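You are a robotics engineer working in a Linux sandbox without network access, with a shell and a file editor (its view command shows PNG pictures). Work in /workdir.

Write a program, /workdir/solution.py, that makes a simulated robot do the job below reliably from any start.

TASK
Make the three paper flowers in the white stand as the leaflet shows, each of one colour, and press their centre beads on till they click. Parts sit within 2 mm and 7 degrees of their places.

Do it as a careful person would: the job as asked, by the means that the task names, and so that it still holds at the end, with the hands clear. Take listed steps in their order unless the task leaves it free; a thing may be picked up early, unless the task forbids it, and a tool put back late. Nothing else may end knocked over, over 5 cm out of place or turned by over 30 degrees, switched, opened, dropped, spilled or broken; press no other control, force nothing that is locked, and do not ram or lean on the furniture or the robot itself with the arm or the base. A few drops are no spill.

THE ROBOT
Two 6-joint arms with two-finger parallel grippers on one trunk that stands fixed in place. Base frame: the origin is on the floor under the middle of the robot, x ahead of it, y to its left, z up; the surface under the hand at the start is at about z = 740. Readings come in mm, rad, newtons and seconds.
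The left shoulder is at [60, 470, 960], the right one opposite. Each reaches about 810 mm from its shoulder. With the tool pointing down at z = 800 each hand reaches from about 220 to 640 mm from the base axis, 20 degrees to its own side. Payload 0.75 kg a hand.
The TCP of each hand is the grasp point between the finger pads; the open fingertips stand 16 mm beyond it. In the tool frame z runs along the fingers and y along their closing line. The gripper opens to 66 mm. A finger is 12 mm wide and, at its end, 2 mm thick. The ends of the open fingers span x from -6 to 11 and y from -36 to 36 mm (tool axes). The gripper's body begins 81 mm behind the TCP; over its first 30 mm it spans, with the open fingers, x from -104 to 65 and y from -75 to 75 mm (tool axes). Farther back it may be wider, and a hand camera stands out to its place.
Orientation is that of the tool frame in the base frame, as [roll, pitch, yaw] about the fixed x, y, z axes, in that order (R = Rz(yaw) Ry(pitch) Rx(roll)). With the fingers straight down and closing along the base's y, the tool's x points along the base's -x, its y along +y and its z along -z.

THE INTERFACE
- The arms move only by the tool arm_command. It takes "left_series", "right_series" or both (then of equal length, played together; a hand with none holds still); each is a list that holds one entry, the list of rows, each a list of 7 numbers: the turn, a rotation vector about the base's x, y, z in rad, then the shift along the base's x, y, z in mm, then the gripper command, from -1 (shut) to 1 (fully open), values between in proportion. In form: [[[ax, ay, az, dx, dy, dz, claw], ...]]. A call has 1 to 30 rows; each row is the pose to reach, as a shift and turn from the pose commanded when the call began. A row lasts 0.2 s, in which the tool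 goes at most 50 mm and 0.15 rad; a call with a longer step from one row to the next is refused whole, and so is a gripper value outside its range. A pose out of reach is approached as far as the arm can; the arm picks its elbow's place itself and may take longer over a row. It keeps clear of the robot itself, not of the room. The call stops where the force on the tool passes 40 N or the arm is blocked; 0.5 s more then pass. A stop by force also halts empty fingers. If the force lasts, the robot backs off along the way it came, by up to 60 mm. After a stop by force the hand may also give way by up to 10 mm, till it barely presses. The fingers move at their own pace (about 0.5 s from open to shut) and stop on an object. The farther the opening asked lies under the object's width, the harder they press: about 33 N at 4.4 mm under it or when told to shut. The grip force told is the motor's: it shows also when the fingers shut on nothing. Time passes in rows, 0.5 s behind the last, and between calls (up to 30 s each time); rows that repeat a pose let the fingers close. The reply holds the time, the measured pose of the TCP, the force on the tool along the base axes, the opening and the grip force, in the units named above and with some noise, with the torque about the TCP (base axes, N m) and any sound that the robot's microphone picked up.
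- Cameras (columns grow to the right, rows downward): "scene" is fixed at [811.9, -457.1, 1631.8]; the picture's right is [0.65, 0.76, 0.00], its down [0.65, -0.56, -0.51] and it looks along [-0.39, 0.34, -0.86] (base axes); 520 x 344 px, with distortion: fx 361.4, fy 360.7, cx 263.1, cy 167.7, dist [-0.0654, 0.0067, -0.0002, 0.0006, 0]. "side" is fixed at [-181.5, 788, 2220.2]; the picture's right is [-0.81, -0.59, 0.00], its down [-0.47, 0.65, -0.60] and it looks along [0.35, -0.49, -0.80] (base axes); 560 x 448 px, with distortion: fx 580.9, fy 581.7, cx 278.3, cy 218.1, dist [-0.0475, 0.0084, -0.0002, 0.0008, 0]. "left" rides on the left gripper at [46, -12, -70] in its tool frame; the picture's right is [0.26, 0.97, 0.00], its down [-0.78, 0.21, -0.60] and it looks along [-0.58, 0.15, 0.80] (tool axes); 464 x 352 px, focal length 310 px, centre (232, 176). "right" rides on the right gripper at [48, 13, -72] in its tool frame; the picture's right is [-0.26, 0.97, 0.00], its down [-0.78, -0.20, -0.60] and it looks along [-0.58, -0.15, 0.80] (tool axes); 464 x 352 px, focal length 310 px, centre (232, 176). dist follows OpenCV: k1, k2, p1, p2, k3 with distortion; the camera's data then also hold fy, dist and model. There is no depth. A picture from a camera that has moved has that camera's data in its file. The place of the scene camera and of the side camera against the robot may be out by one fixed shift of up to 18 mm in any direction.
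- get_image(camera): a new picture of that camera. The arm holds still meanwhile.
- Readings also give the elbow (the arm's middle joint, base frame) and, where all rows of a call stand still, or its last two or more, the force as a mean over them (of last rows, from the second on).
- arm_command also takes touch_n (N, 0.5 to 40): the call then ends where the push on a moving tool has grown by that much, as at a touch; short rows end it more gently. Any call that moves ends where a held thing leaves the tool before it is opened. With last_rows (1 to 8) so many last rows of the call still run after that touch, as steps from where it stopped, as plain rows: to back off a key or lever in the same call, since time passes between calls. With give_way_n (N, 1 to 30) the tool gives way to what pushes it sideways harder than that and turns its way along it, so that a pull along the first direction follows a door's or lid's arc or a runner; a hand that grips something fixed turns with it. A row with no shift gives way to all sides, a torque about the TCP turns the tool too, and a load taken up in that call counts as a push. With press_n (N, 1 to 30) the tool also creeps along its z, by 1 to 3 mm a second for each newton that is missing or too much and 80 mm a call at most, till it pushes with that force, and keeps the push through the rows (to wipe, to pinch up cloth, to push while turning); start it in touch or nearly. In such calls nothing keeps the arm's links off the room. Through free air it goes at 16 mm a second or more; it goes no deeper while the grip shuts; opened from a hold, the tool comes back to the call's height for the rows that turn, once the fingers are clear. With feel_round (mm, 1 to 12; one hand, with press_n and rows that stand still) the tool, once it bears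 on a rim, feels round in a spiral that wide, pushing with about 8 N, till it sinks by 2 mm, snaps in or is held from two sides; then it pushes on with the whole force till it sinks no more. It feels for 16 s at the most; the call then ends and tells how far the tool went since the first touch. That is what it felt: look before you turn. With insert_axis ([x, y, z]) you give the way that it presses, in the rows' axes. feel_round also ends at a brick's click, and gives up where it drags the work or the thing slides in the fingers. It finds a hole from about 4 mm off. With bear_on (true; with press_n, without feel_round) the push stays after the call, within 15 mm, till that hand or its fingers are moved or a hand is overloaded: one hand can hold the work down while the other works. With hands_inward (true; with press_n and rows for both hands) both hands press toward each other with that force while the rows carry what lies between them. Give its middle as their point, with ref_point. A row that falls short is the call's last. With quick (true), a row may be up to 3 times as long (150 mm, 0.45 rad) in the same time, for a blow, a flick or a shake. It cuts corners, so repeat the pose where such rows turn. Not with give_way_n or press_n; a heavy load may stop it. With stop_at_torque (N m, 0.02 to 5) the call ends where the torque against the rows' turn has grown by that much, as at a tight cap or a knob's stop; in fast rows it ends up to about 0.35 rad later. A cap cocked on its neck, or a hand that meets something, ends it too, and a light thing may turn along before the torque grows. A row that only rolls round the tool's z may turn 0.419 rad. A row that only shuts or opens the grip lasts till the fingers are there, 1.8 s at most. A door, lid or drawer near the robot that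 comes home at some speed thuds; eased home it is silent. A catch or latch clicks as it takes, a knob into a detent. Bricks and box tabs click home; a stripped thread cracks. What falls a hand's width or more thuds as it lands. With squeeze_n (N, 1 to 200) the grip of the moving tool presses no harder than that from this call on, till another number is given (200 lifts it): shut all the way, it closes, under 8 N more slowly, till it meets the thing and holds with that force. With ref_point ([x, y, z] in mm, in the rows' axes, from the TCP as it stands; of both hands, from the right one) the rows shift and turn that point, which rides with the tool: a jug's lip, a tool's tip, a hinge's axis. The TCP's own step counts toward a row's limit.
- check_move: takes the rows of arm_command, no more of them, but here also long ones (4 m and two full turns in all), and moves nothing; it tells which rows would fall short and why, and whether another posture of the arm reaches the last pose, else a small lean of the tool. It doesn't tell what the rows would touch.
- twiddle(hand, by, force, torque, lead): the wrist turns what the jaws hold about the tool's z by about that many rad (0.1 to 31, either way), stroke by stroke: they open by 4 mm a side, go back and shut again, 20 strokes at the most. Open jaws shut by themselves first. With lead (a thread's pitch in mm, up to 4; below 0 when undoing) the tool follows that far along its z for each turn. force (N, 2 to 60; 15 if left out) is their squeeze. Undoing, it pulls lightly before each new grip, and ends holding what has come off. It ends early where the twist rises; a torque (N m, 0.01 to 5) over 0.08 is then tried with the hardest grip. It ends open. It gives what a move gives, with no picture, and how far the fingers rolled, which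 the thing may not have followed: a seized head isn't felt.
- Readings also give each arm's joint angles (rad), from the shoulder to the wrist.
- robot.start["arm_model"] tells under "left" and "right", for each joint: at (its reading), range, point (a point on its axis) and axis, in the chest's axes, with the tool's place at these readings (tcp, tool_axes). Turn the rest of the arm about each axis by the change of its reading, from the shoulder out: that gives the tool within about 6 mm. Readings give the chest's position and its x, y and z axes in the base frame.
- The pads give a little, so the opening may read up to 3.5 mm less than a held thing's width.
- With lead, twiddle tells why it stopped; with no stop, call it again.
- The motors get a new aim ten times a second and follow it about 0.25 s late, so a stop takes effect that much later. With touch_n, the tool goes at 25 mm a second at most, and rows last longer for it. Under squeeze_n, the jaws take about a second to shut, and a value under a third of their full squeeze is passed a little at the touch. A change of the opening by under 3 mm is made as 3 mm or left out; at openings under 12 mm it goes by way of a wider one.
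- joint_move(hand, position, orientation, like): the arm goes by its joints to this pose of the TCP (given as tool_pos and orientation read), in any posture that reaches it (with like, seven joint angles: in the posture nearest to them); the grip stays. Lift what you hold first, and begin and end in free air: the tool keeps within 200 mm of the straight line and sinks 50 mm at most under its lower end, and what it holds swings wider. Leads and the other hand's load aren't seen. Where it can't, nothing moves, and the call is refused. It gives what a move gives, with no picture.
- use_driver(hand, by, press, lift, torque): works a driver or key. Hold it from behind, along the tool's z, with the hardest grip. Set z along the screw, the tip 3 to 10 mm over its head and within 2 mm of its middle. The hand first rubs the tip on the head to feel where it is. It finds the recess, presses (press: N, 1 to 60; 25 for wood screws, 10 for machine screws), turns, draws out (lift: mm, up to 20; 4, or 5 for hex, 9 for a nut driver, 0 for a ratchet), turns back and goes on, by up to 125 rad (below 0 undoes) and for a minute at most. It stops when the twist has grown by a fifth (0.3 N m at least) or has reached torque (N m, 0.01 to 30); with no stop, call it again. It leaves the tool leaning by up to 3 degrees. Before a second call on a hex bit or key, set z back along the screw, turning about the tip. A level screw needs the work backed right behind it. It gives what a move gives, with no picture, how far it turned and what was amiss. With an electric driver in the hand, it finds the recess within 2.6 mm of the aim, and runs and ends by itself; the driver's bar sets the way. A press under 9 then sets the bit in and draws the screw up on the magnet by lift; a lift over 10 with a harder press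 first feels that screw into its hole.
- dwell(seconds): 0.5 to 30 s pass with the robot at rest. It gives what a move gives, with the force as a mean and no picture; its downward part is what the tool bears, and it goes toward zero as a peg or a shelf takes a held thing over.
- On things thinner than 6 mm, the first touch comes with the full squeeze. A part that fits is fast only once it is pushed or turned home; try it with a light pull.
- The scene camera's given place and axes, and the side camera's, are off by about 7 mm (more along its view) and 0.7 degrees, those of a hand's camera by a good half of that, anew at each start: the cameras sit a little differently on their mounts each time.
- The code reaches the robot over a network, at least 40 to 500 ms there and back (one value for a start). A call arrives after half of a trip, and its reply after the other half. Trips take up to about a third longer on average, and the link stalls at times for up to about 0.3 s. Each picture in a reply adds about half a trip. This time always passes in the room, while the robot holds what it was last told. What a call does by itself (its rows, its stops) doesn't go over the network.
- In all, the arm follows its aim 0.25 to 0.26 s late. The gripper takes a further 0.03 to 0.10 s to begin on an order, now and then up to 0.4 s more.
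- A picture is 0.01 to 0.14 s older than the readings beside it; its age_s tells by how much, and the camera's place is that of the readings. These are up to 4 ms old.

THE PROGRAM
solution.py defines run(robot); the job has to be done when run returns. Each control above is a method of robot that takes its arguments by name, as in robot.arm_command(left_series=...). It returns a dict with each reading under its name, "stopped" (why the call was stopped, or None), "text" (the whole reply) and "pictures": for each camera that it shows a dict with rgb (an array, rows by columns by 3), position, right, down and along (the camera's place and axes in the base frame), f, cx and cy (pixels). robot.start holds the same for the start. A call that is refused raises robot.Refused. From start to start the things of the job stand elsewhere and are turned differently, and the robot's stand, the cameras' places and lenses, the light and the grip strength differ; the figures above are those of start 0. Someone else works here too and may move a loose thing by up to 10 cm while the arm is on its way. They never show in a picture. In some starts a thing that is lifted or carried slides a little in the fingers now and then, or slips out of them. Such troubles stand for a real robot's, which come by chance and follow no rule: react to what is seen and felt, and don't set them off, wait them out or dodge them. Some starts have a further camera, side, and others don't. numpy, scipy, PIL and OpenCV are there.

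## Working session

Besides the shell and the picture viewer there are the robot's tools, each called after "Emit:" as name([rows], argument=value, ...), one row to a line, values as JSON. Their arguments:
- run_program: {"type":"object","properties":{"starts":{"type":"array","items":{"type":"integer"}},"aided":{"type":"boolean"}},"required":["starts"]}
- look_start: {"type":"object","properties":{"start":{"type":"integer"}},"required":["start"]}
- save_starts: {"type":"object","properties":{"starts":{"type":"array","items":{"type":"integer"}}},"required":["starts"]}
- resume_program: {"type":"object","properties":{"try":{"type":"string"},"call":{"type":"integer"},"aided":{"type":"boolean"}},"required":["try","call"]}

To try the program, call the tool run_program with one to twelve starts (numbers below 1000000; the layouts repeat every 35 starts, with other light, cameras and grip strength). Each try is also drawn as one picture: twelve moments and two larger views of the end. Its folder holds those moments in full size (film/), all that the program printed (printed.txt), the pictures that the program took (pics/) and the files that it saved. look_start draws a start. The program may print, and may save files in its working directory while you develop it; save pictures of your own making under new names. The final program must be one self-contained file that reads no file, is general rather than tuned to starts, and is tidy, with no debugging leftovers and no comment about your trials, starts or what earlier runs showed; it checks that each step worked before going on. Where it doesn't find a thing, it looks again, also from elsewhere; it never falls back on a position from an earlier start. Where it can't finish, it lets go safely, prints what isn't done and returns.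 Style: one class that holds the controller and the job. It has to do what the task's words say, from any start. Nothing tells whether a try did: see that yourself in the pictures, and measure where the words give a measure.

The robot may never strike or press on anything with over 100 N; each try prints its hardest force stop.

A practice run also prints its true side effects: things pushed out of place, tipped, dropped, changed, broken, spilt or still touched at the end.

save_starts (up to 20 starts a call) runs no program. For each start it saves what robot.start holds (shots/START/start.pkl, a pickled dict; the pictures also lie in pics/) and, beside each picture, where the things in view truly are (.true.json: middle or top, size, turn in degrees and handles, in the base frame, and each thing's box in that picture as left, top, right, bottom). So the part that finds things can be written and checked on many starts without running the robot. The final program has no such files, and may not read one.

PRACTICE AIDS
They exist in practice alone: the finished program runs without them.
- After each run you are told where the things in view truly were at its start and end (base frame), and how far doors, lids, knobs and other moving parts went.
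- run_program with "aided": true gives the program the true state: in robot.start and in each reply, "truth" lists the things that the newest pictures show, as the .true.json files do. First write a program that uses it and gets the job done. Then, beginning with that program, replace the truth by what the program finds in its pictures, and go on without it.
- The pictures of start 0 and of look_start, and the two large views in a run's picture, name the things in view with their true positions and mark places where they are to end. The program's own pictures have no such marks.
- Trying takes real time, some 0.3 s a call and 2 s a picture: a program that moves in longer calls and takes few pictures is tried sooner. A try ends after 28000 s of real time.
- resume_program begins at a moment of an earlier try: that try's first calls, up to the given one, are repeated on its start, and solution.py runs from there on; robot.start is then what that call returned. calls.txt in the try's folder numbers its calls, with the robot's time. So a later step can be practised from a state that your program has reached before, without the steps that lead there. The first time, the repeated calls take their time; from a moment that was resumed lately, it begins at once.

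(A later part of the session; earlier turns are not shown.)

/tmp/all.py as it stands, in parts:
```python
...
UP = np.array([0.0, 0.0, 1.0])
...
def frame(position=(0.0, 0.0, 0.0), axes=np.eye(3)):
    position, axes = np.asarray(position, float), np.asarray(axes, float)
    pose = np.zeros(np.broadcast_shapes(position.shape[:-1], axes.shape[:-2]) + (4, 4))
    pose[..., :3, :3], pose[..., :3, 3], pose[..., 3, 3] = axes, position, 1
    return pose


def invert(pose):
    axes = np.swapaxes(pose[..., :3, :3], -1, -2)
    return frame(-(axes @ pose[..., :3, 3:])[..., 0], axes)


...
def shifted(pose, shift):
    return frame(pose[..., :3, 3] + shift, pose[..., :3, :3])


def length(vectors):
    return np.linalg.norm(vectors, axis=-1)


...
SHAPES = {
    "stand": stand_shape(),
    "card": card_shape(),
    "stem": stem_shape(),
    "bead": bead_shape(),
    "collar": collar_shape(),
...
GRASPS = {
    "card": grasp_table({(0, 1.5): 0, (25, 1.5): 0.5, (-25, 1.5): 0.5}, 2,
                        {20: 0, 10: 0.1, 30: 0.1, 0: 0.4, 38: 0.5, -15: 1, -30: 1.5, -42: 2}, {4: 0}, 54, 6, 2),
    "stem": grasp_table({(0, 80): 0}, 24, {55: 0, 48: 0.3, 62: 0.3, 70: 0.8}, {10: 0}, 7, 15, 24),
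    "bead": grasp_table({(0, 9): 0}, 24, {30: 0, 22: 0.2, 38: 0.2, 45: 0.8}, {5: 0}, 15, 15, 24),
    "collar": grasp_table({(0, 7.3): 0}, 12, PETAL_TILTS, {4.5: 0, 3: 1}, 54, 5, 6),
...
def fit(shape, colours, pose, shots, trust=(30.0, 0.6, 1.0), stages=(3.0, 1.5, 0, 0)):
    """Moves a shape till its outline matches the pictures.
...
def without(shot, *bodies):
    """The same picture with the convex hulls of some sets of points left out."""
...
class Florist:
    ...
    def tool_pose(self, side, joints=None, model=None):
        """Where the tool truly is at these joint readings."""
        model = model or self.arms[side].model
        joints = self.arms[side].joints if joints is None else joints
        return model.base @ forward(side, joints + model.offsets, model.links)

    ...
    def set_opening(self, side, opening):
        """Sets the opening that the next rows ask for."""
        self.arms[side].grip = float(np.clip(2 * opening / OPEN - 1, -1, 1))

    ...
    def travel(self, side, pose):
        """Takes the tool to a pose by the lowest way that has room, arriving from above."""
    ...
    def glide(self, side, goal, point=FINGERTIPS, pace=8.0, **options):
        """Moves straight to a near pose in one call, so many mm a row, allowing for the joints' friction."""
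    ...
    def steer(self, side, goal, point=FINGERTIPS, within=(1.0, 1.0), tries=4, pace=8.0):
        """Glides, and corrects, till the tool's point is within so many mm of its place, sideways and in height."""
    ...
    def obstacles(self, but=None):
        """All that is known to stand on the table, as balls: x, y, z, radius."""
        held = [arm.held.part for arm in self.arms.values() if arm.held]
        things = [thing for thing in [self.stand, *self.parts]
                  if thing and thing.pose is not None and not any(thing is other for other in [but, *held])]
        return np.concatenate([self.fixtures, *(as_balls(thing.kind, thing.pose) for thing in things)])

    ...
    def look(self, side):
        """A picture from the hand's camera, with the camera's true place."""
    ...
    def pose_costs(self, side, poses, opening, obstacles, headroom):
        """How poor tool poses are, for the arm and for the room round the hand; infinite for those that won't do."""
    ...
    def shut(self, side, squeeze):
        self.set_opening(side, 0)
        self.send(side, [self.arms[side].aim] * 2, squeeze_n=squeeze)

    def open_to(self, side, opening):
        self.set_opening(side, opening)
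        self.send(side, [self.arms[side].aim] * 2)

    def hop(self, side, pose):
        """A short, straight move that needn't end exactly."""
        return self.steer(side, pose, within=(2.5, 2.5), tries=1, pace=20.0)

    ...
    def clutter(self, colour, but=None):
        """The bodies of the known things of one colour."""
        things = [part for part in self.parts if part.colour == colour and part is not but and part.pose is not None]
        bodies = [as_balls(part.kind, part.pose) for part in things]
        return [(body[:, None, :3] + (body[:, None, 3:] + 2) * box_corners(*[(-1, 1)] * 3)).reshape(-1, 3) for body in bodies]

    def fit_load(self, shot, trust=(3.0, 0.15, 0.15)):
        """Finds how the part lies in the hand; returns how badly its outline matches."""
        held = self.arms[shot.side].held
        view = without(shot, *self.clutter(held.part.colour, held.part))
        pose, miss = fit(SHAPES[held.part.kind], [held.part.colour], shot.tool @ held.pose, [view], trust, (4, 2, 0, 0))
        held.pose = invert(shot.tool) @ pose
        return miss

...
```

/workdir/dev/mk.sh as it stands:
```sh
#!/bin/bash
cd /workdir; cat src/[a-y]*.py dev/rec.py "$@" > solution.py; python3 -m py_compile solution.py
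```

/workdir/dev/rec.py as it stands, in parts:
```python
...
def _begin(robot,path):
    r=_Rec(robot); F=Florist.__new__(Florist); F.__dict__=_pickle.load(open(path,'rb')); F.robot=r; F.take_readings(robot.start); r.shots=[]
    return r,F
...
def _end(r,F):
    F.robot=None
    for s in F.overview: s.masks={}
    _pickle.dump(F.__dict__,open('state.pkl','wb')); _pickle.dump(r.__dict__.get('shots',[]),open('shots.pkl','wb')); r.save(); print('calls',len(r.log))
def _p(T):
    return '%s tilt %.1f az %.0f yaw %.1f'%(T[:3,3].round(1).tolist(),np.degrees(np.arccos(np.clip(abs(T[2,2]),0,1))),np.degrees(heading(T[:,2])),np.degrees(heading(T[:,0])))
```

View /workdir/view/a.png

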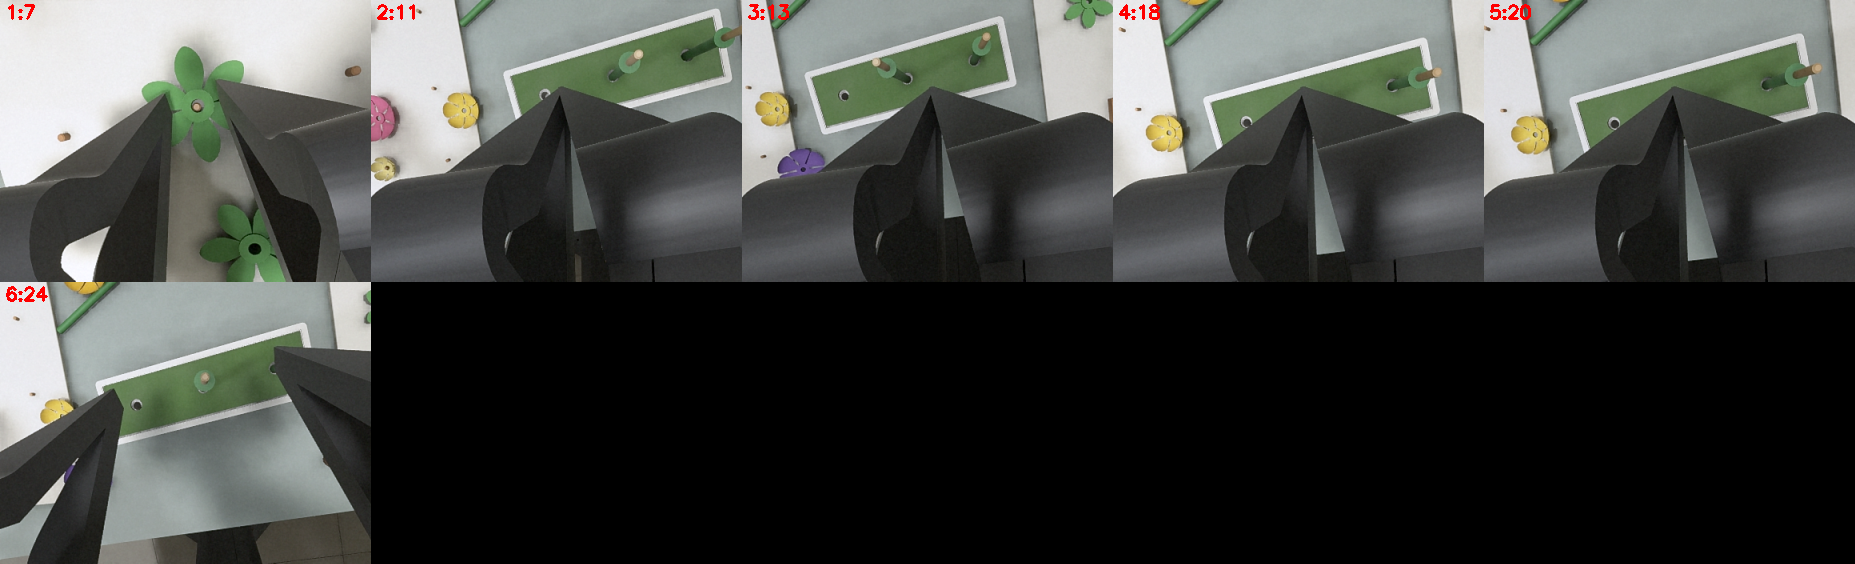

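```bash
cd /workdir && cat > dev/e13.py <<'E'
def run(robot):
    r,F=_begin(robot,'/workdir/runs/019_start0/state.pkl')
    try:
        st=sorted(F.parts[1:4],key=lambda P:P.pose[2,3]); st[0].pose=None; st[1].pose=frame([454.2,-102.3,748]); st[2].pose=frame([450.7,-32.2,766])
        col=[P for P in F.parts if P.kind=='collar']; get=lambda k,c:[P for P in F.parts if P.kind==k and P.colour==c][0]
        c1=min(col,key=lambda P:length(P.pose[:2,3]-[510,-302]))
        for h,P,notch,sq in (('right',c1,0,5),('right',c1,1,5),('right',c1,1,12),('left',get('large','pink'),0,5),('left',get('large','pink'),1,5),('left',get('middle','purple'),0,5),('left',get('small','yellow'),0,5),('left',get('small','yellow'),1,5)):
            kind=P.kind; G=GRASPS[kind]; sh=SHAPES[kind]; arm=F.arms[h]
            gs=G.poses[:12][(1-notch)::2]; c=F.pose_costs(h,P.pose@gs,min(G.width+14,66),F.obstacles(P),40); g=gs[np.argmin(c)]
            print('=====',kind,h,'notch',notch,'sq',sq,c.min().round(2))
            F.set_opening(h,G.width+14); F.travel(h,shifted(P.pose@g,45*UP)); s=F.look(h)
            pose,miss=fit(sh,[P.colour],P.pose,[without(s,*F.clutter(P.colour,P))],(4,.1,.2),(4,2,0,0)); print('part',_p(pose),round(float(miss),3))
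            P.pose=pose; T=pose@g
            F.steer(h,shifted(T,14*UP),within=(1.5,2),pace=15,tries=2); F.steer(h,T,within=(1,1),pace=6,tries=2)
            F.shut(h,sq); arm.held=Record(part=P,pose=invert(F.tool_pose(h))@P.pose,arrival=T); print('held',_p(arm.held.pose),arm.opening,F.reply[h+'_grasp_force'])
            for up in (0,8,30):
                if up: F.glide(h,shifted(T,up*UP),pace=5)
                s=F.look(h); m=F.fit_load(s); print(up,'held',_p(arm.held.pose),round(float(m),3),arm.opening,F.reply[h+'_grasp_force'])
                if F.reply['stopped']: break
            else: F.steer(h,shifted(P.pose@invert(arm.held.pose),UP),tries=1,pace=5)
            F.open_to(h,G.width+14); arm.held=None; F.hop(h,shifted(T,45*UP))
    finally: _end(r,F)
E
dev/mk.sh dev/e13.py
```

```text
(no output)
```

Emit:
resume_program(try="019_start0", call=247)

```text
start 0: the program ran to its end; ended at 567 s after 112 calls; force stops 0; side effects: none; picture: runs/021_start0/film.png
truly, at the start (base frame, mm): white flower stand middle [457.0, -30.0, 763.0], turned -87.0 degrees; moss card middle [382.0, -300.0, 757.0], turned -90.0 degrees; flower stem middle [585.0, -385.0, 811.0], turned -90.0 degrees; leaf collar middle [693.0, -280.0, 744.0], turned -164.0 degrees; large petal cup middle [471.0, 254.0, 754.0], turned 89.0 degrees; middle petal cup middle [413.0, 342.0, 754.0], turned -77.0 degrees; small petal cup middle [631.0, 329.0, 754.0], turned 91.0 degrees; flower stem middle [515.0, -385.0, 811.0], turned -90.0 degrees; leaf collar middle [515.0, -300.0, 752.0], turned -90.0 degrees; large petal cup middle [610.0, 73.0, 746.0], turned 174.0 degrees; middle petal cup middle [458.0, 143.0, 754.0], turned -44.0 degrees; small petal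 cup middle [408.0, 260.0, 754.0], turned -49.0 degrees; flower stem middle [445.0, -385.0, 811.0], turned -90.0 degrees; leaf collar middle [502.0, -227.0, 752.0], turned 176.0 degrees; large petal cup middle [377.0, 130.0, 751.0], turned 54.0 degrees; middle petal cup middle [584.0, 249.0, 754.0], turned -55.0 degrees
truly, at the end (base frame, mm): white flower stand middle [457.0, -30.0, 763.0], turned -87.0 degrees; moss card middle [457.0, -30.0, 785.0], turned 93.0 degrees; flower stem middle [456.0, -29.0, 829.0], turned -28.0 degrees; leaf collar middle [693.0, -280.0, 744.0], turned -164.0 degrees; large petal cup middle [471.0, 252.0, 754.0], turned 89.0 degrees; middle petal cup middle [413.0, 342.0, 754.0], turned -77.0 degrees; small petal cup middle [631.0, 329.0, 754.0], turned 91.0 degrees; flower stem middle [461.0, -99.0, 811.0], turned -45.0 degrees; leaf collar middle [515.0, -295.0, 756.0], turned -82.0 degrees; large petal cup middle [611.0, 73.0, 747.0], turned 174.0 degrees; middle petal cup middle [458.0, 143.0, 754.0], turned -44.0 degrees; small petal cup middle [407.0, 260.0, 754.0], turned -49.0 degrees; flower stem middle [583.0, 68.0, 746.0], turned -155.0 degrees; leaf collar middle [500.0, -228.0, 752.0], turned 175.0 degrees; large petal cup middle [377.0, 130.0, 751.0], turned 54.0 degrees; middle petal cup middle [585.0, 250.0, 754.0], turned -54.0 degrees
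h 1 sq 5 0.13
part [506.2, -304.9, 746.8] tilt 0.3 az -135 yaw 28.6 0.012
held [-1.2, 0.2, 18.1] tilt 30.4 az 0 yaw -116.5 44.5 4.6
0 held [-0.8, 0.2, 18.1] tilt 30.5 az 1 yaw -116.2 0.01 44.5 4.6
  [22] stopped in row 3 (right hand): the held thing left the tool; the commanded pose is now the measured one
8 held [-6.8, 0.2, 25.4] tilt 30.0 az 2 yaw -120.8 0.031 27.1 0.1
===== collar right notch 1 sq 12 0.12
part [505.6, -303.2, 746.9] tilt 0.7 az -86 yaw 33.3 0.014
held [-5.3, 2.4, 21.1] tilt 30.3 az -0 yaw -116.9 14.4 9.5
0 held [-5.3, 0.3, 21.5] tilt 29.7 az 1 yaw -115.7 0.012 14.4 9.5
8 held [-5.3, 0.3, 21.6] tilt 29.6 az -0 yaw -116.6 0.014 14.2 10.2
30 held [-5.4, 0.3, 21.5] tilt 30.2 az -0 yaw -116.5 0.014 14.2 9.6
===== large left notch 0 sq 5 0.18
part [465.7, 251.6, 749.3] tilt 0.6 az -117 yaw 29.3 0.02
held [-3.7, 0.2, 19.9] tilt 29.6 az -0 yaw 146.4 55.1 3.4
0 held [-3.4, 0.4, 19.8] tilt 29.5 az 1 yaw 146.5 0.018 55.1 3.4
8 held [-3.4, 0.4, 19.9] tilt 29.6 az 2 yaw 146.6 0.019 55.1 3.6
30 held [-3.4, 0.4, 19.9] tilt 29.1 az 1 yaw 146.6 0.015 55.1 3.4
===== large left notch 1 sq 5 0.14
part [467.0, 250.3, 749.5] tilt 2.5 az -146 yaw 29.3 0.016
held [-4.1, 0.3, 20.9] tilt 30.0 az -0 yaw 179.7 51.0 7.1
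0 held [-4.0, 0.3, 21.2] tilt 29.9 az 3 yaw 179.8 0.014 51.0 7.1
8 held [-4.0, 0.3, 21.2] tilt 29.4 az 4 yaw 179.8 0.016 51.0 7.4
30 held [-4.0, 0.3, 21.2] tilt 29.5 az 4 yaw 179.8 0.016 51.0 6.8
===== middle left notch 0 sq 5 0.19
part [578.1, 246.8, 749.5] tilt 0.4 az 116 yaw 5.4 0.003
held [-7.0, 1.5, 22.3] tilt 29.5 az -1 yaw -90.2 42.4 3.1
0 held [-6.5, 0.1, 21.4] tilt 33.1 az 3 yaw -89.3 0.01 42.4 3.1
8 held [-6.4, 0.0, 21.5] tilt 32.7 az 4 yaw -89.2 0.015 42.4 3.2
30 held [-6.3, 0.1, 21.7] tilt 31.9 az 3 yaw -89.5 0.013 42.4 3.3
===== small left notch 0 sq 5 0.12
part [402.8, 258.7, 748.4] tilt 0.9 az -92 yaw 11.3 0.026
held [-2.8, 0.4, 20.1] tilt 29.9 az -1 yaw 146.1 30.4 6.9
0 held [-2.3, 0.8, 19.5] tilt 31.3 az -4 yaw 145.7 0.038 30.4 6.9
8 held [-2.2, 0.5, 19.7] tilt 30.1 az -1 yaw 146.4 0.039 30.4 7.1
30 held [-2.3, 0.7, 19.7] tilt 30.2 az -3 yaw 146.2 0.06 30.4 6.4
===== small left notch 1 sq 5 0.13
part [403.0, 258.4, 748.3] tilt 0.9 az -156 yaw 11.4 0.023
held [-2.2, 1.1, 21.9] tilt 29.5 az -1 yaw 179.7 28.8 6.5
0 held [-1.2, 0.3, 21.6] tilt 28.8 az 1 yaw -179.9 0.029 28.8 6.5
8 held [-1.2, 0.2, 21.7] tilt 28.7 az 4 yaw -179.9 0.038 28.8 7.4
30 held [-1.4, 0.4, 21.9] tilt 29.1 az 1 yaw -179.8 0.062 28.8 7.0
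real s 367 cpu 6
calls 112
```

```bash
cd /workdir && head -24 runs/021_start0/printed.txt
```

```text
===== collar right notch 0 sq 5 0.15
part [506.7, -304.4, 746.5] tilt 1.2 az 46 yaw 29.4 0.009
held [-1.3, -0.1, 18.6] tilt 29.2 az -1 yaw -89.5 53.5 7.0
0 held [-1.0, 0.3, 18.1] tilt 30.3 az -1 yaw -89.6 0.01 53.5 7.0
8 held [-1.2, 0.3, 18.3] tilt 30.5 az -1 yaw -89.5 0.01 53.5 7.1
30 held [-1.3, 0.3, 18.5] tilt 30.4 az -0 yaw -89.4 0.01 53.5 7.2
===== collar right notch 1 sq 5 0.13
part [506.2, -304.9, 746.8] tilt 0.3 az -135 yaw 28.6 0.012
held [-1.2, 0.2, 18.1] tilt 30.4 az 0 yaw -116.5 44.5 4.6
0 held [-0.8, 0.2, 18.1] tilt 30.5 az 1 yaw -116.2 0.01 44.5 4.6
  [22] stopped in row 3 (right hand): the held thing left the tool; the commanded pose is now the measured one
8 held [-6.8, 0.2, 25.4] tilt 30.0 az 2 yaw -120.8 0.031 27.1 0.1
===== collar right notch 1 sq 12 0.12
part [505.6, -303.2, 746.9] tilt 0.7 az -86 yaw 33.3 0.014
held [-5.3, 2.4, 21.1] tilt 30.3 az -0 yaw -116.9 14.4 9.5
0 held [-5.3, 0.3, 21.5] tilt 29.7 az 1 yaw -115.7 0.012 14.4 9.5
8 held [-5.3, 0.3, 21.6] tilt 29.6 az -0 yaw -116.6 0.014 14.2 10.2
30 held [-5.4, 0.3, 21.5] tilt 30.2 az -0 yaw -116.5 0.014 14.2 9.6
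===== large left notch 0 sq 5 0.18
part [465.7, 251.6, 749.3] tilt 0.6 az -117 yaw 29.3 0.02
held [-3.7, 0.2, 19.9] tilt 29.6 az -0 yaw 146.4 55.1 3.4
0 held [-3.4, 0.4, 19.8] tilt 29.5 az 1 yaw 146.5 0.018 55.1 3.4
8 held [-3.4, 0.4, 19.9] tilt 29.6 az 2 yaw 146.6 0.019 55.1 3.6
30 held [-3.4, 0.4, 19.9] tilt 29.1 az 1 yaw 146.6 0.015 55.1 3.4
```

```bash
cd /workdir; ls; wc -l src/*.py dev/*.py; cat src/a_geometry.py src/b_shapes.py
```

```text
__pycache__
dev
pics
runs
shots
solution.py
src
start0
states
view
   165 src/a_geometry.py
   193 src/b_shapes.py
   203 src/c1_vision.py
   270 src/c2_find.py
    39 src/d_head.py
   148 src/e_calib.py
   195 src/f_move.py
    43 src/g_stock.py
    43 src/h_plan.py
    66 src/i_skills.py
    76 dev/base.py
    37 dev/base2.py
    32 dev/cal1.py
    44 dev/cal2.py
    44 dev/cal3.py
    12 dev/e1.py
    24 dev/e10.py
    26 dev/e11.py
    28 dev/e12.py
    22 dev/e13.py
    35 dev/e2.py
    26 dev/e3.py
    23 dev/e4.py
    14 dev/e5.py
    37 dev/e6.py
    17 dev/e7.py
     9 dev/e8.py
    26 dev/e9.py
    24 dev/fake.py
    33 dev/kin.py
    16 dev/lay.py
     9 dev/lg.py
    13 dev/mont.py
    23 dev/off.py
    16 dev/plot.py
    33 dev/rec.py
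    12 dev/rect.py
    44 dev/shape.py
     4 dev/show.py
    11 dev/sum.py
    26 dev/t1.py
    15 dev/t10.py
    15 dev/t11.py
    15 dev/t12.py
    11 dev/t13.py
    23 dev/t14.py
    14 dev/t15.py
    20 dev/t16.py
     5 dev/t17.py
    17 dev/t18.py
    34 dev/t2.py
    29 dev/t3.py
    15 dev/t4.py
    19 dev/t5.py
     9 dev/t6.py
    16 dev/t7.py
    13 dev/t8.py
    13 dev/t9.py
     8 dev/up.py
    72 dev/views.py
    71 dev/vis0.py
  2595 total
"""Assembles the three paper flowers in their stand.

Lengths are in mm and angles in rad; a pose is a 4 x 4 matrix in the base frame.
"""
from types import SimpleNamespace as Record

import cv2
import numpy as np
from scipy.optimize import least_squares
from scipy.spatial.transform import Rotation

# ---------------------------------------------------------------- the robot

SIDES = ("left", "right")
MIRROR = {"left": 1.0, "right": -1.0}
SHOULDER = {side: np.array([60.0, 470.0 * MIRROR[side], 960.0]) for side in SIDES}
LINKS = np.array([305.85, 300.0, 199.75])
ELBOW_KINK = np.arctan2(59.55, 300)
TOOL_AXES = np.array([[0.0, 0.0, 1.0], [0.0, 1.0, 0.0], [-1.0, 0.0, 0.0]])
UP = np.array([0.0, 0.0, 1.0])
OPEN = 66.0
TABLE_Z = 740.0
BOARD_Z = 748.0
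# The joint angles that are used: short of the stops, of a straight elbow and of a straight wrist.
JOINT_LOW = np.array([-2.0, -2.4, 0.36, -2.0, 0.28, -2.98])
JOINT_HIGH = np.array([2.0, -0.175, 2.6, 2.0, 2.12, 2.98])


def rotation(axis, angle):
    """Rotation matrices about the x (0), y (1) or z (2) axis."""
    angle = np.asarray(angle, float)
    i, j = (axis + 1) % 3, (axis + 2) % 3
    matrix = np.zeros(angle.shape + (3, 3))
    matrix[..., axis, axis] = 1
    matrix[..., i, i] = matrix[..., j, j] = np.cos(angle)
    matrix[..., j, i] = np.sin(angle)
    matrix[..., i, j] = -np.sin(angle)
    return matrix


def turn(vector):
    return Rotation.from_rotvec(vector).as_matrix()


def turn_between(start, end):
    """The rotation vector that takes one pose's orientation to another's."""
    return Rotation.from_matrix(end[:3, :3] @ start[:3, :3].T).as_rotvec()


def frame(position=(0.0, 0.0, 0.0), axes=np.eye(3)):
    position, axes = np.asarray(position, float), np.asarray(axes, float)
    pose = np.zeros(np.broadcast_shapes(position.shape[:-1], axes.shape[:-2]) + (4, 4))
    pose[..., :3, :3], pose[..., :3, 3], pose[..., 3, 3] = axes, position, 1
    return pose


def invert(pose):
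    axes = np.swapaxes(pose[..., :3, :3], -1, -2)
    return frame(-(axes @ pose[..., :3, 3:])[..., 0], axes)


def apply(pose, points):
    points = np.asarray(points, float)
    if points.ndim == 1:
        return pose[..., :3, :3] @ points + pose[..., :3, 3]
    return points @ np.swapaxes(pose[..., :3, :3], -1, -2) + pose[..., None, :3, 3]


def shifted(pose, shift):
    return frame(pose[..., :3, 3] + shift, pose[..., :3, :3])


def length(vectors):
    return np.linalg.norm(vectors, axis=-1)


def unit(vectors):
    return vectors / length(vectors)[..., None]


def wrap(angle, period=2 * np.pi):
    return (angle + period / 2) % period - period / 2


def heading(vector):
    return np.arctan2(vector[..., 1], vector[..., 0])


def leaning(azimuth, tilt):
    """Tool axes with the fingers tilted toward the azimuth and the camera on their upper side."""
    return rotation(2, azimuth) @ rotation(1, -np.asarray(tilt)) @ np.diag([1.0, -1.0, -1.0])


def forward(side, joints, links=LINKS):
    """The tool's pose for waist, shoulder, elbow, forearm roll, wrist pitch and tool roll."""
    q = np.moveaxis(np.asarray(joints, float), -1, 0)
    waist = rotation(2, q[0])
    upper, fore = waist @ rotation(1, q[1]), waist @ rotation(1, q[1] + q[2])
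    axes = fore @ rotation(0, q[3]) @ rotation(1, q[4]) @ rotation(0, q[5]) @ TOOL_AXES
    reach = links[0] * upper[..., 0] + links[1] * fore[..., 0] + links[2] * axes[..., 2]
    return frame(SHOULDER[side] + reach, axes)


def inverse(side, pose, links=LINKS):
    """Joint angles for a pose; one that is out of reach gives a straight elbow."""
    wrist = pose[..., :3, 3] - links[2] * pose[..., :3, 2] - SHOULDER[side]
    cosine = (length(wrist) ** 2 - links[0] ** 2 - links[1] ** 2) / (2 * links[0] * links[1])
    bend = np.arccos(np.clip(cosine, -1, 1))
    rise = (np.arctan2(wrist[..., 2], length(wrist[..., :2]))
            + np.arctan2(links[1] * np.sin(bend), links[0] + links[1] * np.cos(bend)))
    fore = rotation(2, heading(wrist)) @ rotation(1, bend - rise)
    m = np.swapaxes(fore, -1, -2) @ pose[..., :3, :3] @ TOOL_AXES.T
    return np.stack([heading(wrist), -rise, bend, np.arctan2(m[..., 1, 0], -m[..., 2, 0]),
                     np.arccos(np.clip(m[..., 0, 0], -1, 1)), np.arctan2(m[..., 0, 1], m[..., 0, 2])], -1)


def joint_readings(side, q):
    """The robot's own seven joint readings for the six angles used here."""
    sign = -MIRROR[side]
    return [float(a) for a in (sign * q[0], q[1] + np.pi / 2 - ELBOW_KINK, 0, q[2] + ELBOW_KINK,
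                               sign * q[3], q[4], sign * q[5])]

def jacobian(side, joints):
    """How the tool's place (3) and orientation (3) change with each joint."""
    here, nudged = forward(side, joints), forward(side, joints + 1e-5 * np.eye(6))
    turns = Rotation.from_matrix(nudged[:, :3, :3] @ here[:3, :3].T).as_rotvec()
    return np.c_[nudged[:, :3, 3] - here[:3, 3], turns].T / 1e-5


def read_joints(reply, side):
    """The six joint angles, with their coarse steps filled in from the tool's finer position."""
    a, sign = reply[side + "_joint angles"], -MIRROR[side]
    joints = np.array([sign * a[0], a[1] - np.pi / 2 + ELBOW_KINK, a[3] - ELBOW_KINK, sign * a[4], a[5], sign * a[6]])
    gap = reply[side + "_tool_pos"] - forward(side, joints)[:3, 3]
    return joints + np.linalg.pinv(jacobian(side, joints)[:3], 1e-3) @ gap


def strain(joints):
    """Grows as a posture nears the end of what the arm does well; infinite beyond it."""
    spare = np.minimum(joints - JOINT_LOW, JOINT_HIGH - joints)
    cost = np.exp(-np.maximum(spare, 0) / [0.1, 0.04, 0.15, 0.5, 0.15, 0.05]).sum(-1)
    return np.where(spare.min(-1) > 0, cost, np.inf)


def within_reach(side, pose):
    """The pose, drawn back toward the shoulder as far as its reach needs."""
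    wrist = pose[:3, 3] - LINKS[2] * pose[:3, 2] - SHOULDER[side]
    excess = length(wrist[:2]) - np.sqrt(585 ** 2 - wrist[2] ** 2)
    return shifted(pose, -max(excess, 0) * unit(wrist * [1, 1, 0]))


def after_friction(joints, commands, band, seconds):
    """Where joints with dry friction come to rest under new commands: the mean and the variance.

    A joint sticks, and only creeps, while its lead over the command is within the band.
    """
    middle, half = band.mean(0), (band[1] - band[0]) / 2
    pull = joints - commands - middle
    slips = 0.5 + 0.5 * np.tanh((np.abs(pull) - half - 0.001) / 0.0015)
    stuck, slid = pull * np.exp(-seconds / 18), np.sign(pull) * half
    scatter = np.array([1.1, 1.5, 2.2, 1.3, 1.7, 1.5]) * 1e-3
    return (commands + middle + stuck + slips * (slid - stuck),
            slips * scatter ** 2 + slips * (1 - slips) * (slid - stuck) ** 2)



# ---------------------------------------------------------------- the parts

# Each colour's hue (degrees) and least strength in the plane of log(red / green) and log(blue / green).
TINTS = {"purple": (66, 0.17), "pink": (24, 0.16), "yellow": (-78, 0.31), "green": (-126, 0.25),
         "wood": (-48, 0.2), "brown": (-39, 0.22)}
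COLOURS = ("pink", "yellow", "purple")
SIXTH = np.pi / 3
STAND_Z = 787.0
CARD_Z = 756.0
BOARD_HALF = (140.0, 125.0)
PEGS = (((-88, 0, 88), (-82, 0, 82)), ((-44, 26, 96), (0,)))
PITCH = 70.0
RECESS = 3.0
STEM = 126.0
SHOULDER_Z = 100.0
BLOCK = 22.0


def ring(radius, height, x=0.0, count=24):
    angles = np.arange(count) * 2 * np.pi / count
    return np.stack([x + radius * np.cos(angles), radius * np.sin(angles), np.full(count, float(height))], 1)


def rings(*profile):
    return np.concatenate([ring(radius, height) for radius, height in profile])


def box_corners(xs, ys, zs):
    return np.array([(x, y, z) for x in xs for y in ys for z in zs], float)


def balls(points, radius):
    return np.c_[points, np.full(len(points), float(radius))]


def make_shape(solids, sheets=(), holes=(), **facts):
    """A silhouette model: convex solids, thin sheets (polygons) and holes (pairs of rings).

    Its balls (x, y, z, radius), given among the facts, stand for it as an obstacle.
    """
    pieces = [*solids, *sheets, *(rim for hole in holes for rim in hole)]
    points = np.concatenate(pieces)
    low, high = points.min(0), points.max(0)
    return Record(points=points, cuts=np.cumsum([len(piece) for piece in pieces])[:-1],
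                  solids=len(solids), sheets=len(sheets), centre=(low + high) / 2,
                  size=float((high - low).max()), **facts)


def petal_shape(radii, half_angles, heights, hub):
    """Six petals, the first along x, round a hub with a hole."""
    sheets = []
    for k in range(6):
        angles = k * SIXTH + np.outer(half_angles, np.linspace(-1, 1, 5))
        grid = np.stack([radii[:, None] * np.cos(angles), radii[:, None] * np.sin(angles),
                         np.broadcast_to(heights[:, None], angles.shape)], -1)
        sheets += [np.concatenate([inner, outer[::-1]]) for inner, outer in zip(grid, grid[1:])]
    body = np.r_[balls(ring(radii[-1] - 2, heights[-1] - 2, count=30), 2),
                 balls(ring(radii[4] - 2, heights[4] - 1, count=18), 2), balls(ring(4, 3, count=3), 3)]
    return make_shape([rings((7, 0), (7, hub))], sheets, [(ring(2.95, 0), ring(2.95, hub))],
                      radius=radii[-1], height=max(heights[-1], hub), hub=hub, balls=body)


def cup_shape(radius, height, foot, curve, slit, corner, bluntness, bulge):
    t = np.array([0, .2, .4, .58, .7, .8, .88, .94, .98, 1])
    radii = 6.5 + (radius - 6.5) * (t + bulge * t * (1 - t))
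    gap = np.interp(t, [0, corner], [slit, slit / 4])
    rounding = np.sqrt(np.clip(1 - np.clip((t - corner) / (1 - corner), 0, 1) ** bluntness, 0, 1))
    return petal_shape(radii, (SIXTH / 2 - gap / 2 / radii) * rounding, foot + (height - foot) * t ** curve, 5.0)


def collar_shape():
    t = np.array([0, .15, .3, .5, .65, .78, .87, .94, .98, 1])
    along = 6.5 + 20.5 * t
    across = 6.62 * np.clip(np.sin(np.pi * (0.07 + 0.93 * t)), 0, 1) ** 0.47
    return petal_shape(np.hypot(along, across), np.arctan2(across, along), 6 + 1.8 * t ** 2, 7.8)


def bead_shape(radius=7.5, waist=11.0, height=18.5):
    dome = [(radius * np.cos(a), waist + (height - waist) * np.sin(a)) for a in np.linspace(0, 1.45, 7)]
    return make_shape([rings((radius - 0.2, 0), (radius, 0.4), *dome)], radius=radius, height=height,
                      balls=balls(box_corners([0], [0], [6.5, 11.5]), 8))


def stem_shape():
    """The green stalk; its wooden pin counts as an obstacle only."""
    solids = [rings((3.1, 0), (3.5, 0.5), (3.5, 92)), rings((3.5, 92), (7, SHOULDER_Z - 0.5), (7, SHOULDER_Z))]
    body = np.r_[balls(box_corners([0], [0], np.arange(3, STEM, 6)), 3.7), [[0, 0, SHOULDER_Z - 3, 7]]]
    return make_shape(solids, radius=3.5, height=STEM, balls=body)


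def card_shape():
    holes = [(ring(5.5, 0, x), ring(5.5, 3, x)) for x in (-PITCH, 0, PITCH)]
    return make_shape([box_corners((-98, 98), (-27, 27), (0, 3))], holes=holes, radius=27.0, height=3.0,
                      balls=balls(box_corners(np.linspace(-95, 95, 25), np.linspace(-24, 24, 5), [0]), 3.5))


def stand_shape():
    """The stand, with its origin in the middle of its top."""
    xs, ys, zs = np.linspace(-101, 101, 26), np.linspace(-30, 30, 9), (-4, -16, -28, -40)
    body = np.r_[box_corners(xs, ys[[0, -1]], zs), box_corners(xs[[0, -1]], ys[1:-1], zs), box_corners(xs[1:-1:2], ys[2:-2:2], [-4])]
    return make_shape([box_corners((-105, 105), (-34, 34), (-1, 0))], balls=balls(body, 4.5))


SHAPES = {
    "stand": stand_shape(),
    "card": card_shape(),
    "stem": stem_shape(),
    "bead": bead_shape(),
    "collar": collar_shape(),
    "large": cup_shape(28.0, 13, 2.08, 2.04, 2.0, 0.48, 4.07, 0.60),
    "middle": cup_shape(21.5, 13, 1.77, 2.01, 1.1, 0.51, 3.47, 0.55),
    "small": cup_shape(15.5, 12, 2.45, 2.34, 1.0, 0.58, 3.51, 0.47),
}
CUPS = ("large", "middle", "small")


def as_balls(kind, pose):
    body = SHAPES[kind].balls
    return np.c_[apply(pose, body[:, :3]), body[:, 3]]


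def finger_shape(opening, roots=True):
    """Both fingers in the tool frame: a wedge each, and the block that it grows from."""
    pieces = [np.r_[box_corners((-1.4, 8.7), (0, 0.2), (16,)), box_corners((-18.9, 18.7), (4.5, 22.1), (-34,))]]
    if roots:
        pieces.append(np.r_[box_corners((-15, 20), (7, 37), (-32,)), box_corners((-15, 29), (7, 37), (-52,))])
    return make_shape([(piece + [0, opening / 2, 0]) * [1, sign, 1] for piece in pieces for sign in (1, -1)])

# The hand behind the fingers, as boxes (x from, x to, half width, z from, z to): slides, camera, bracket, wrist.
HAND_BOXES = ((-32, 32, 75, -115, -78), (20, 68, 36, -115, -60), (-106, -20, 26, -142, -88), (-45, 45, 50, -245, -111))


def hand_gap(points, opening):
    """At least how far points, given in the tool frame, lie from the hand."""
    x, y, z = points[..., 0], np.abs(points[..., 1]), points[..., 2]
    back, out = 16 - z, y - opening / 2
    gap = np.max([-back, back - 52, 0.98 * (x - 8.7 - 0.2 * back), 0.94 * (-1.4 - 0.35 * back - x),
                  -out, 0.92 * (out - 2 - 0.41 * back)], 0)
    for x0, x1, half, z0, z1 in ((-19, 29, opening / 2 + 37, -80, -32), *HAND_BOXES):
        beyond = np.maximum([np.maximum(x0 - x, x - x1), y - half, np.maximum(z0 - z, z - z1)], 0)
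        gap = np.minimum(gap, np.sqrt((beyond ** 2).sum(0)))
    return gap


def hand_corners(opening):
    boxes = ((-19, 29, opening / 2 + 37, -80, -32), *HAND_BOXES)
    return np.concatenate([box_corners((x0, x1), (-half, half), (z0, z1)) for x0, x1, half, z0, z1 in boxes])


def finger_ends(opening):
    """Corners of the two fingertips and of the fingers a little way up, finger by finger."""
    corners = np.r_[box_corners((-1.4, 8.7), (0, 2), (16,)), box_corners((-4.9, 10.7), (0, 6), (6,))] + [0, opening / 2, 0]
    return np.array([corners, corners * [1, -1, 1]])



def pinch_point(tilt, depth):
    """The middle of the fingers' faces at a height above their lowest corner, in the frame of the tilted tool."""
    outline = np.array([[-18.9, 0, -34], [-1.4, 0, 16], [8.7, 0, 16], [18.7, 0, -34], [-18.9, 0, -34]])
    heights = outline @ leaning(0, tilt)[2]
    heights -= heights.min() + depth
    return np.mean([a + (b - a) * ha / (ha - hb)
                    for a, b, ha, hb in zip(outline, outline[1:], heights, heights[1:]) if ha * hb < 0], 0)


def grasp_table(places, spins, tilts, depths, width, squeeze, turns):
    """Ways to hold a part: tool poses in its frame, each with a cost.

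    Places (x and z on the part), tilts (degrees) and depths (of the fingertips under the place) map to costs.
    Turns is how many times the part looks the same in a full turn.
    """
    poses, costs = [], []
    for (x, z), place_cost in places.items():
        for tilt, tilt_cost in tilts.items():
            for depth, depth_cost in depths.items():
                hold = frame([x, 0, z], leaning(np.arange(spins) * 2 * np.pi / spins, np.radians(tilt)))
                poses += list(hold @ frame(-pinch_point(np.radians(tilt), depth)))
                costs += [place_cost + tilt_cost + depth_cost] * spins
    return Record(poses=np.array(poses), costs=np.array(costs), width=width, squeeze=squeeze,
                  symmetry=frame(axes=rotation(2, np.arange(turns) * 2 * np.pi / turns)))


PETAL_TILTS = {30: 0, 23: 0.15, 37: 0.15, 15: 0.6, 43: 0.6, 50: 1.2, 5: 1.5, 60: 2.5, -10: 3}
GRASPS = {
    "card": grasp_table({(0, 1.5): 0, (25, 1.5): 0.5, (-25, 1.5): 0.5}, 2,
                        {20: 0, 10: 0.1, 30: 0.1, 0: 0.4, 38: 0.5, -15: 1, -30: 1.5, -42: 2}, {4: 0}, 54, 6, 2),
    "stem": grasp_table({(0, 80): 0}, 24, {55: 0, 48: 0.3, 62: 0.3, 70: 0.8}, {10: 0}, 7, 15, 24),
    "bead": grasp_table({(0, 9): 0}, 24, {30: 0, 22: 0.2, 38: 0.2, 45: 0.8}, {5: 0}, 15, 15, 24),
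    "collar": grasp_table({(0, 7.3): 0}, 12, PETAL_TILTS, {4.5: 0, 3: 1}, 54, 5, 6),
    **{kind: grasp_table({(0, SHAPES[kind].height - 1): 0}, 12, PETAL_TILTS, {7: 0, 4: 0.7}, 2 * SHAPES[kind].radius, 5, 6)
       for kind in CUPS},
}
```

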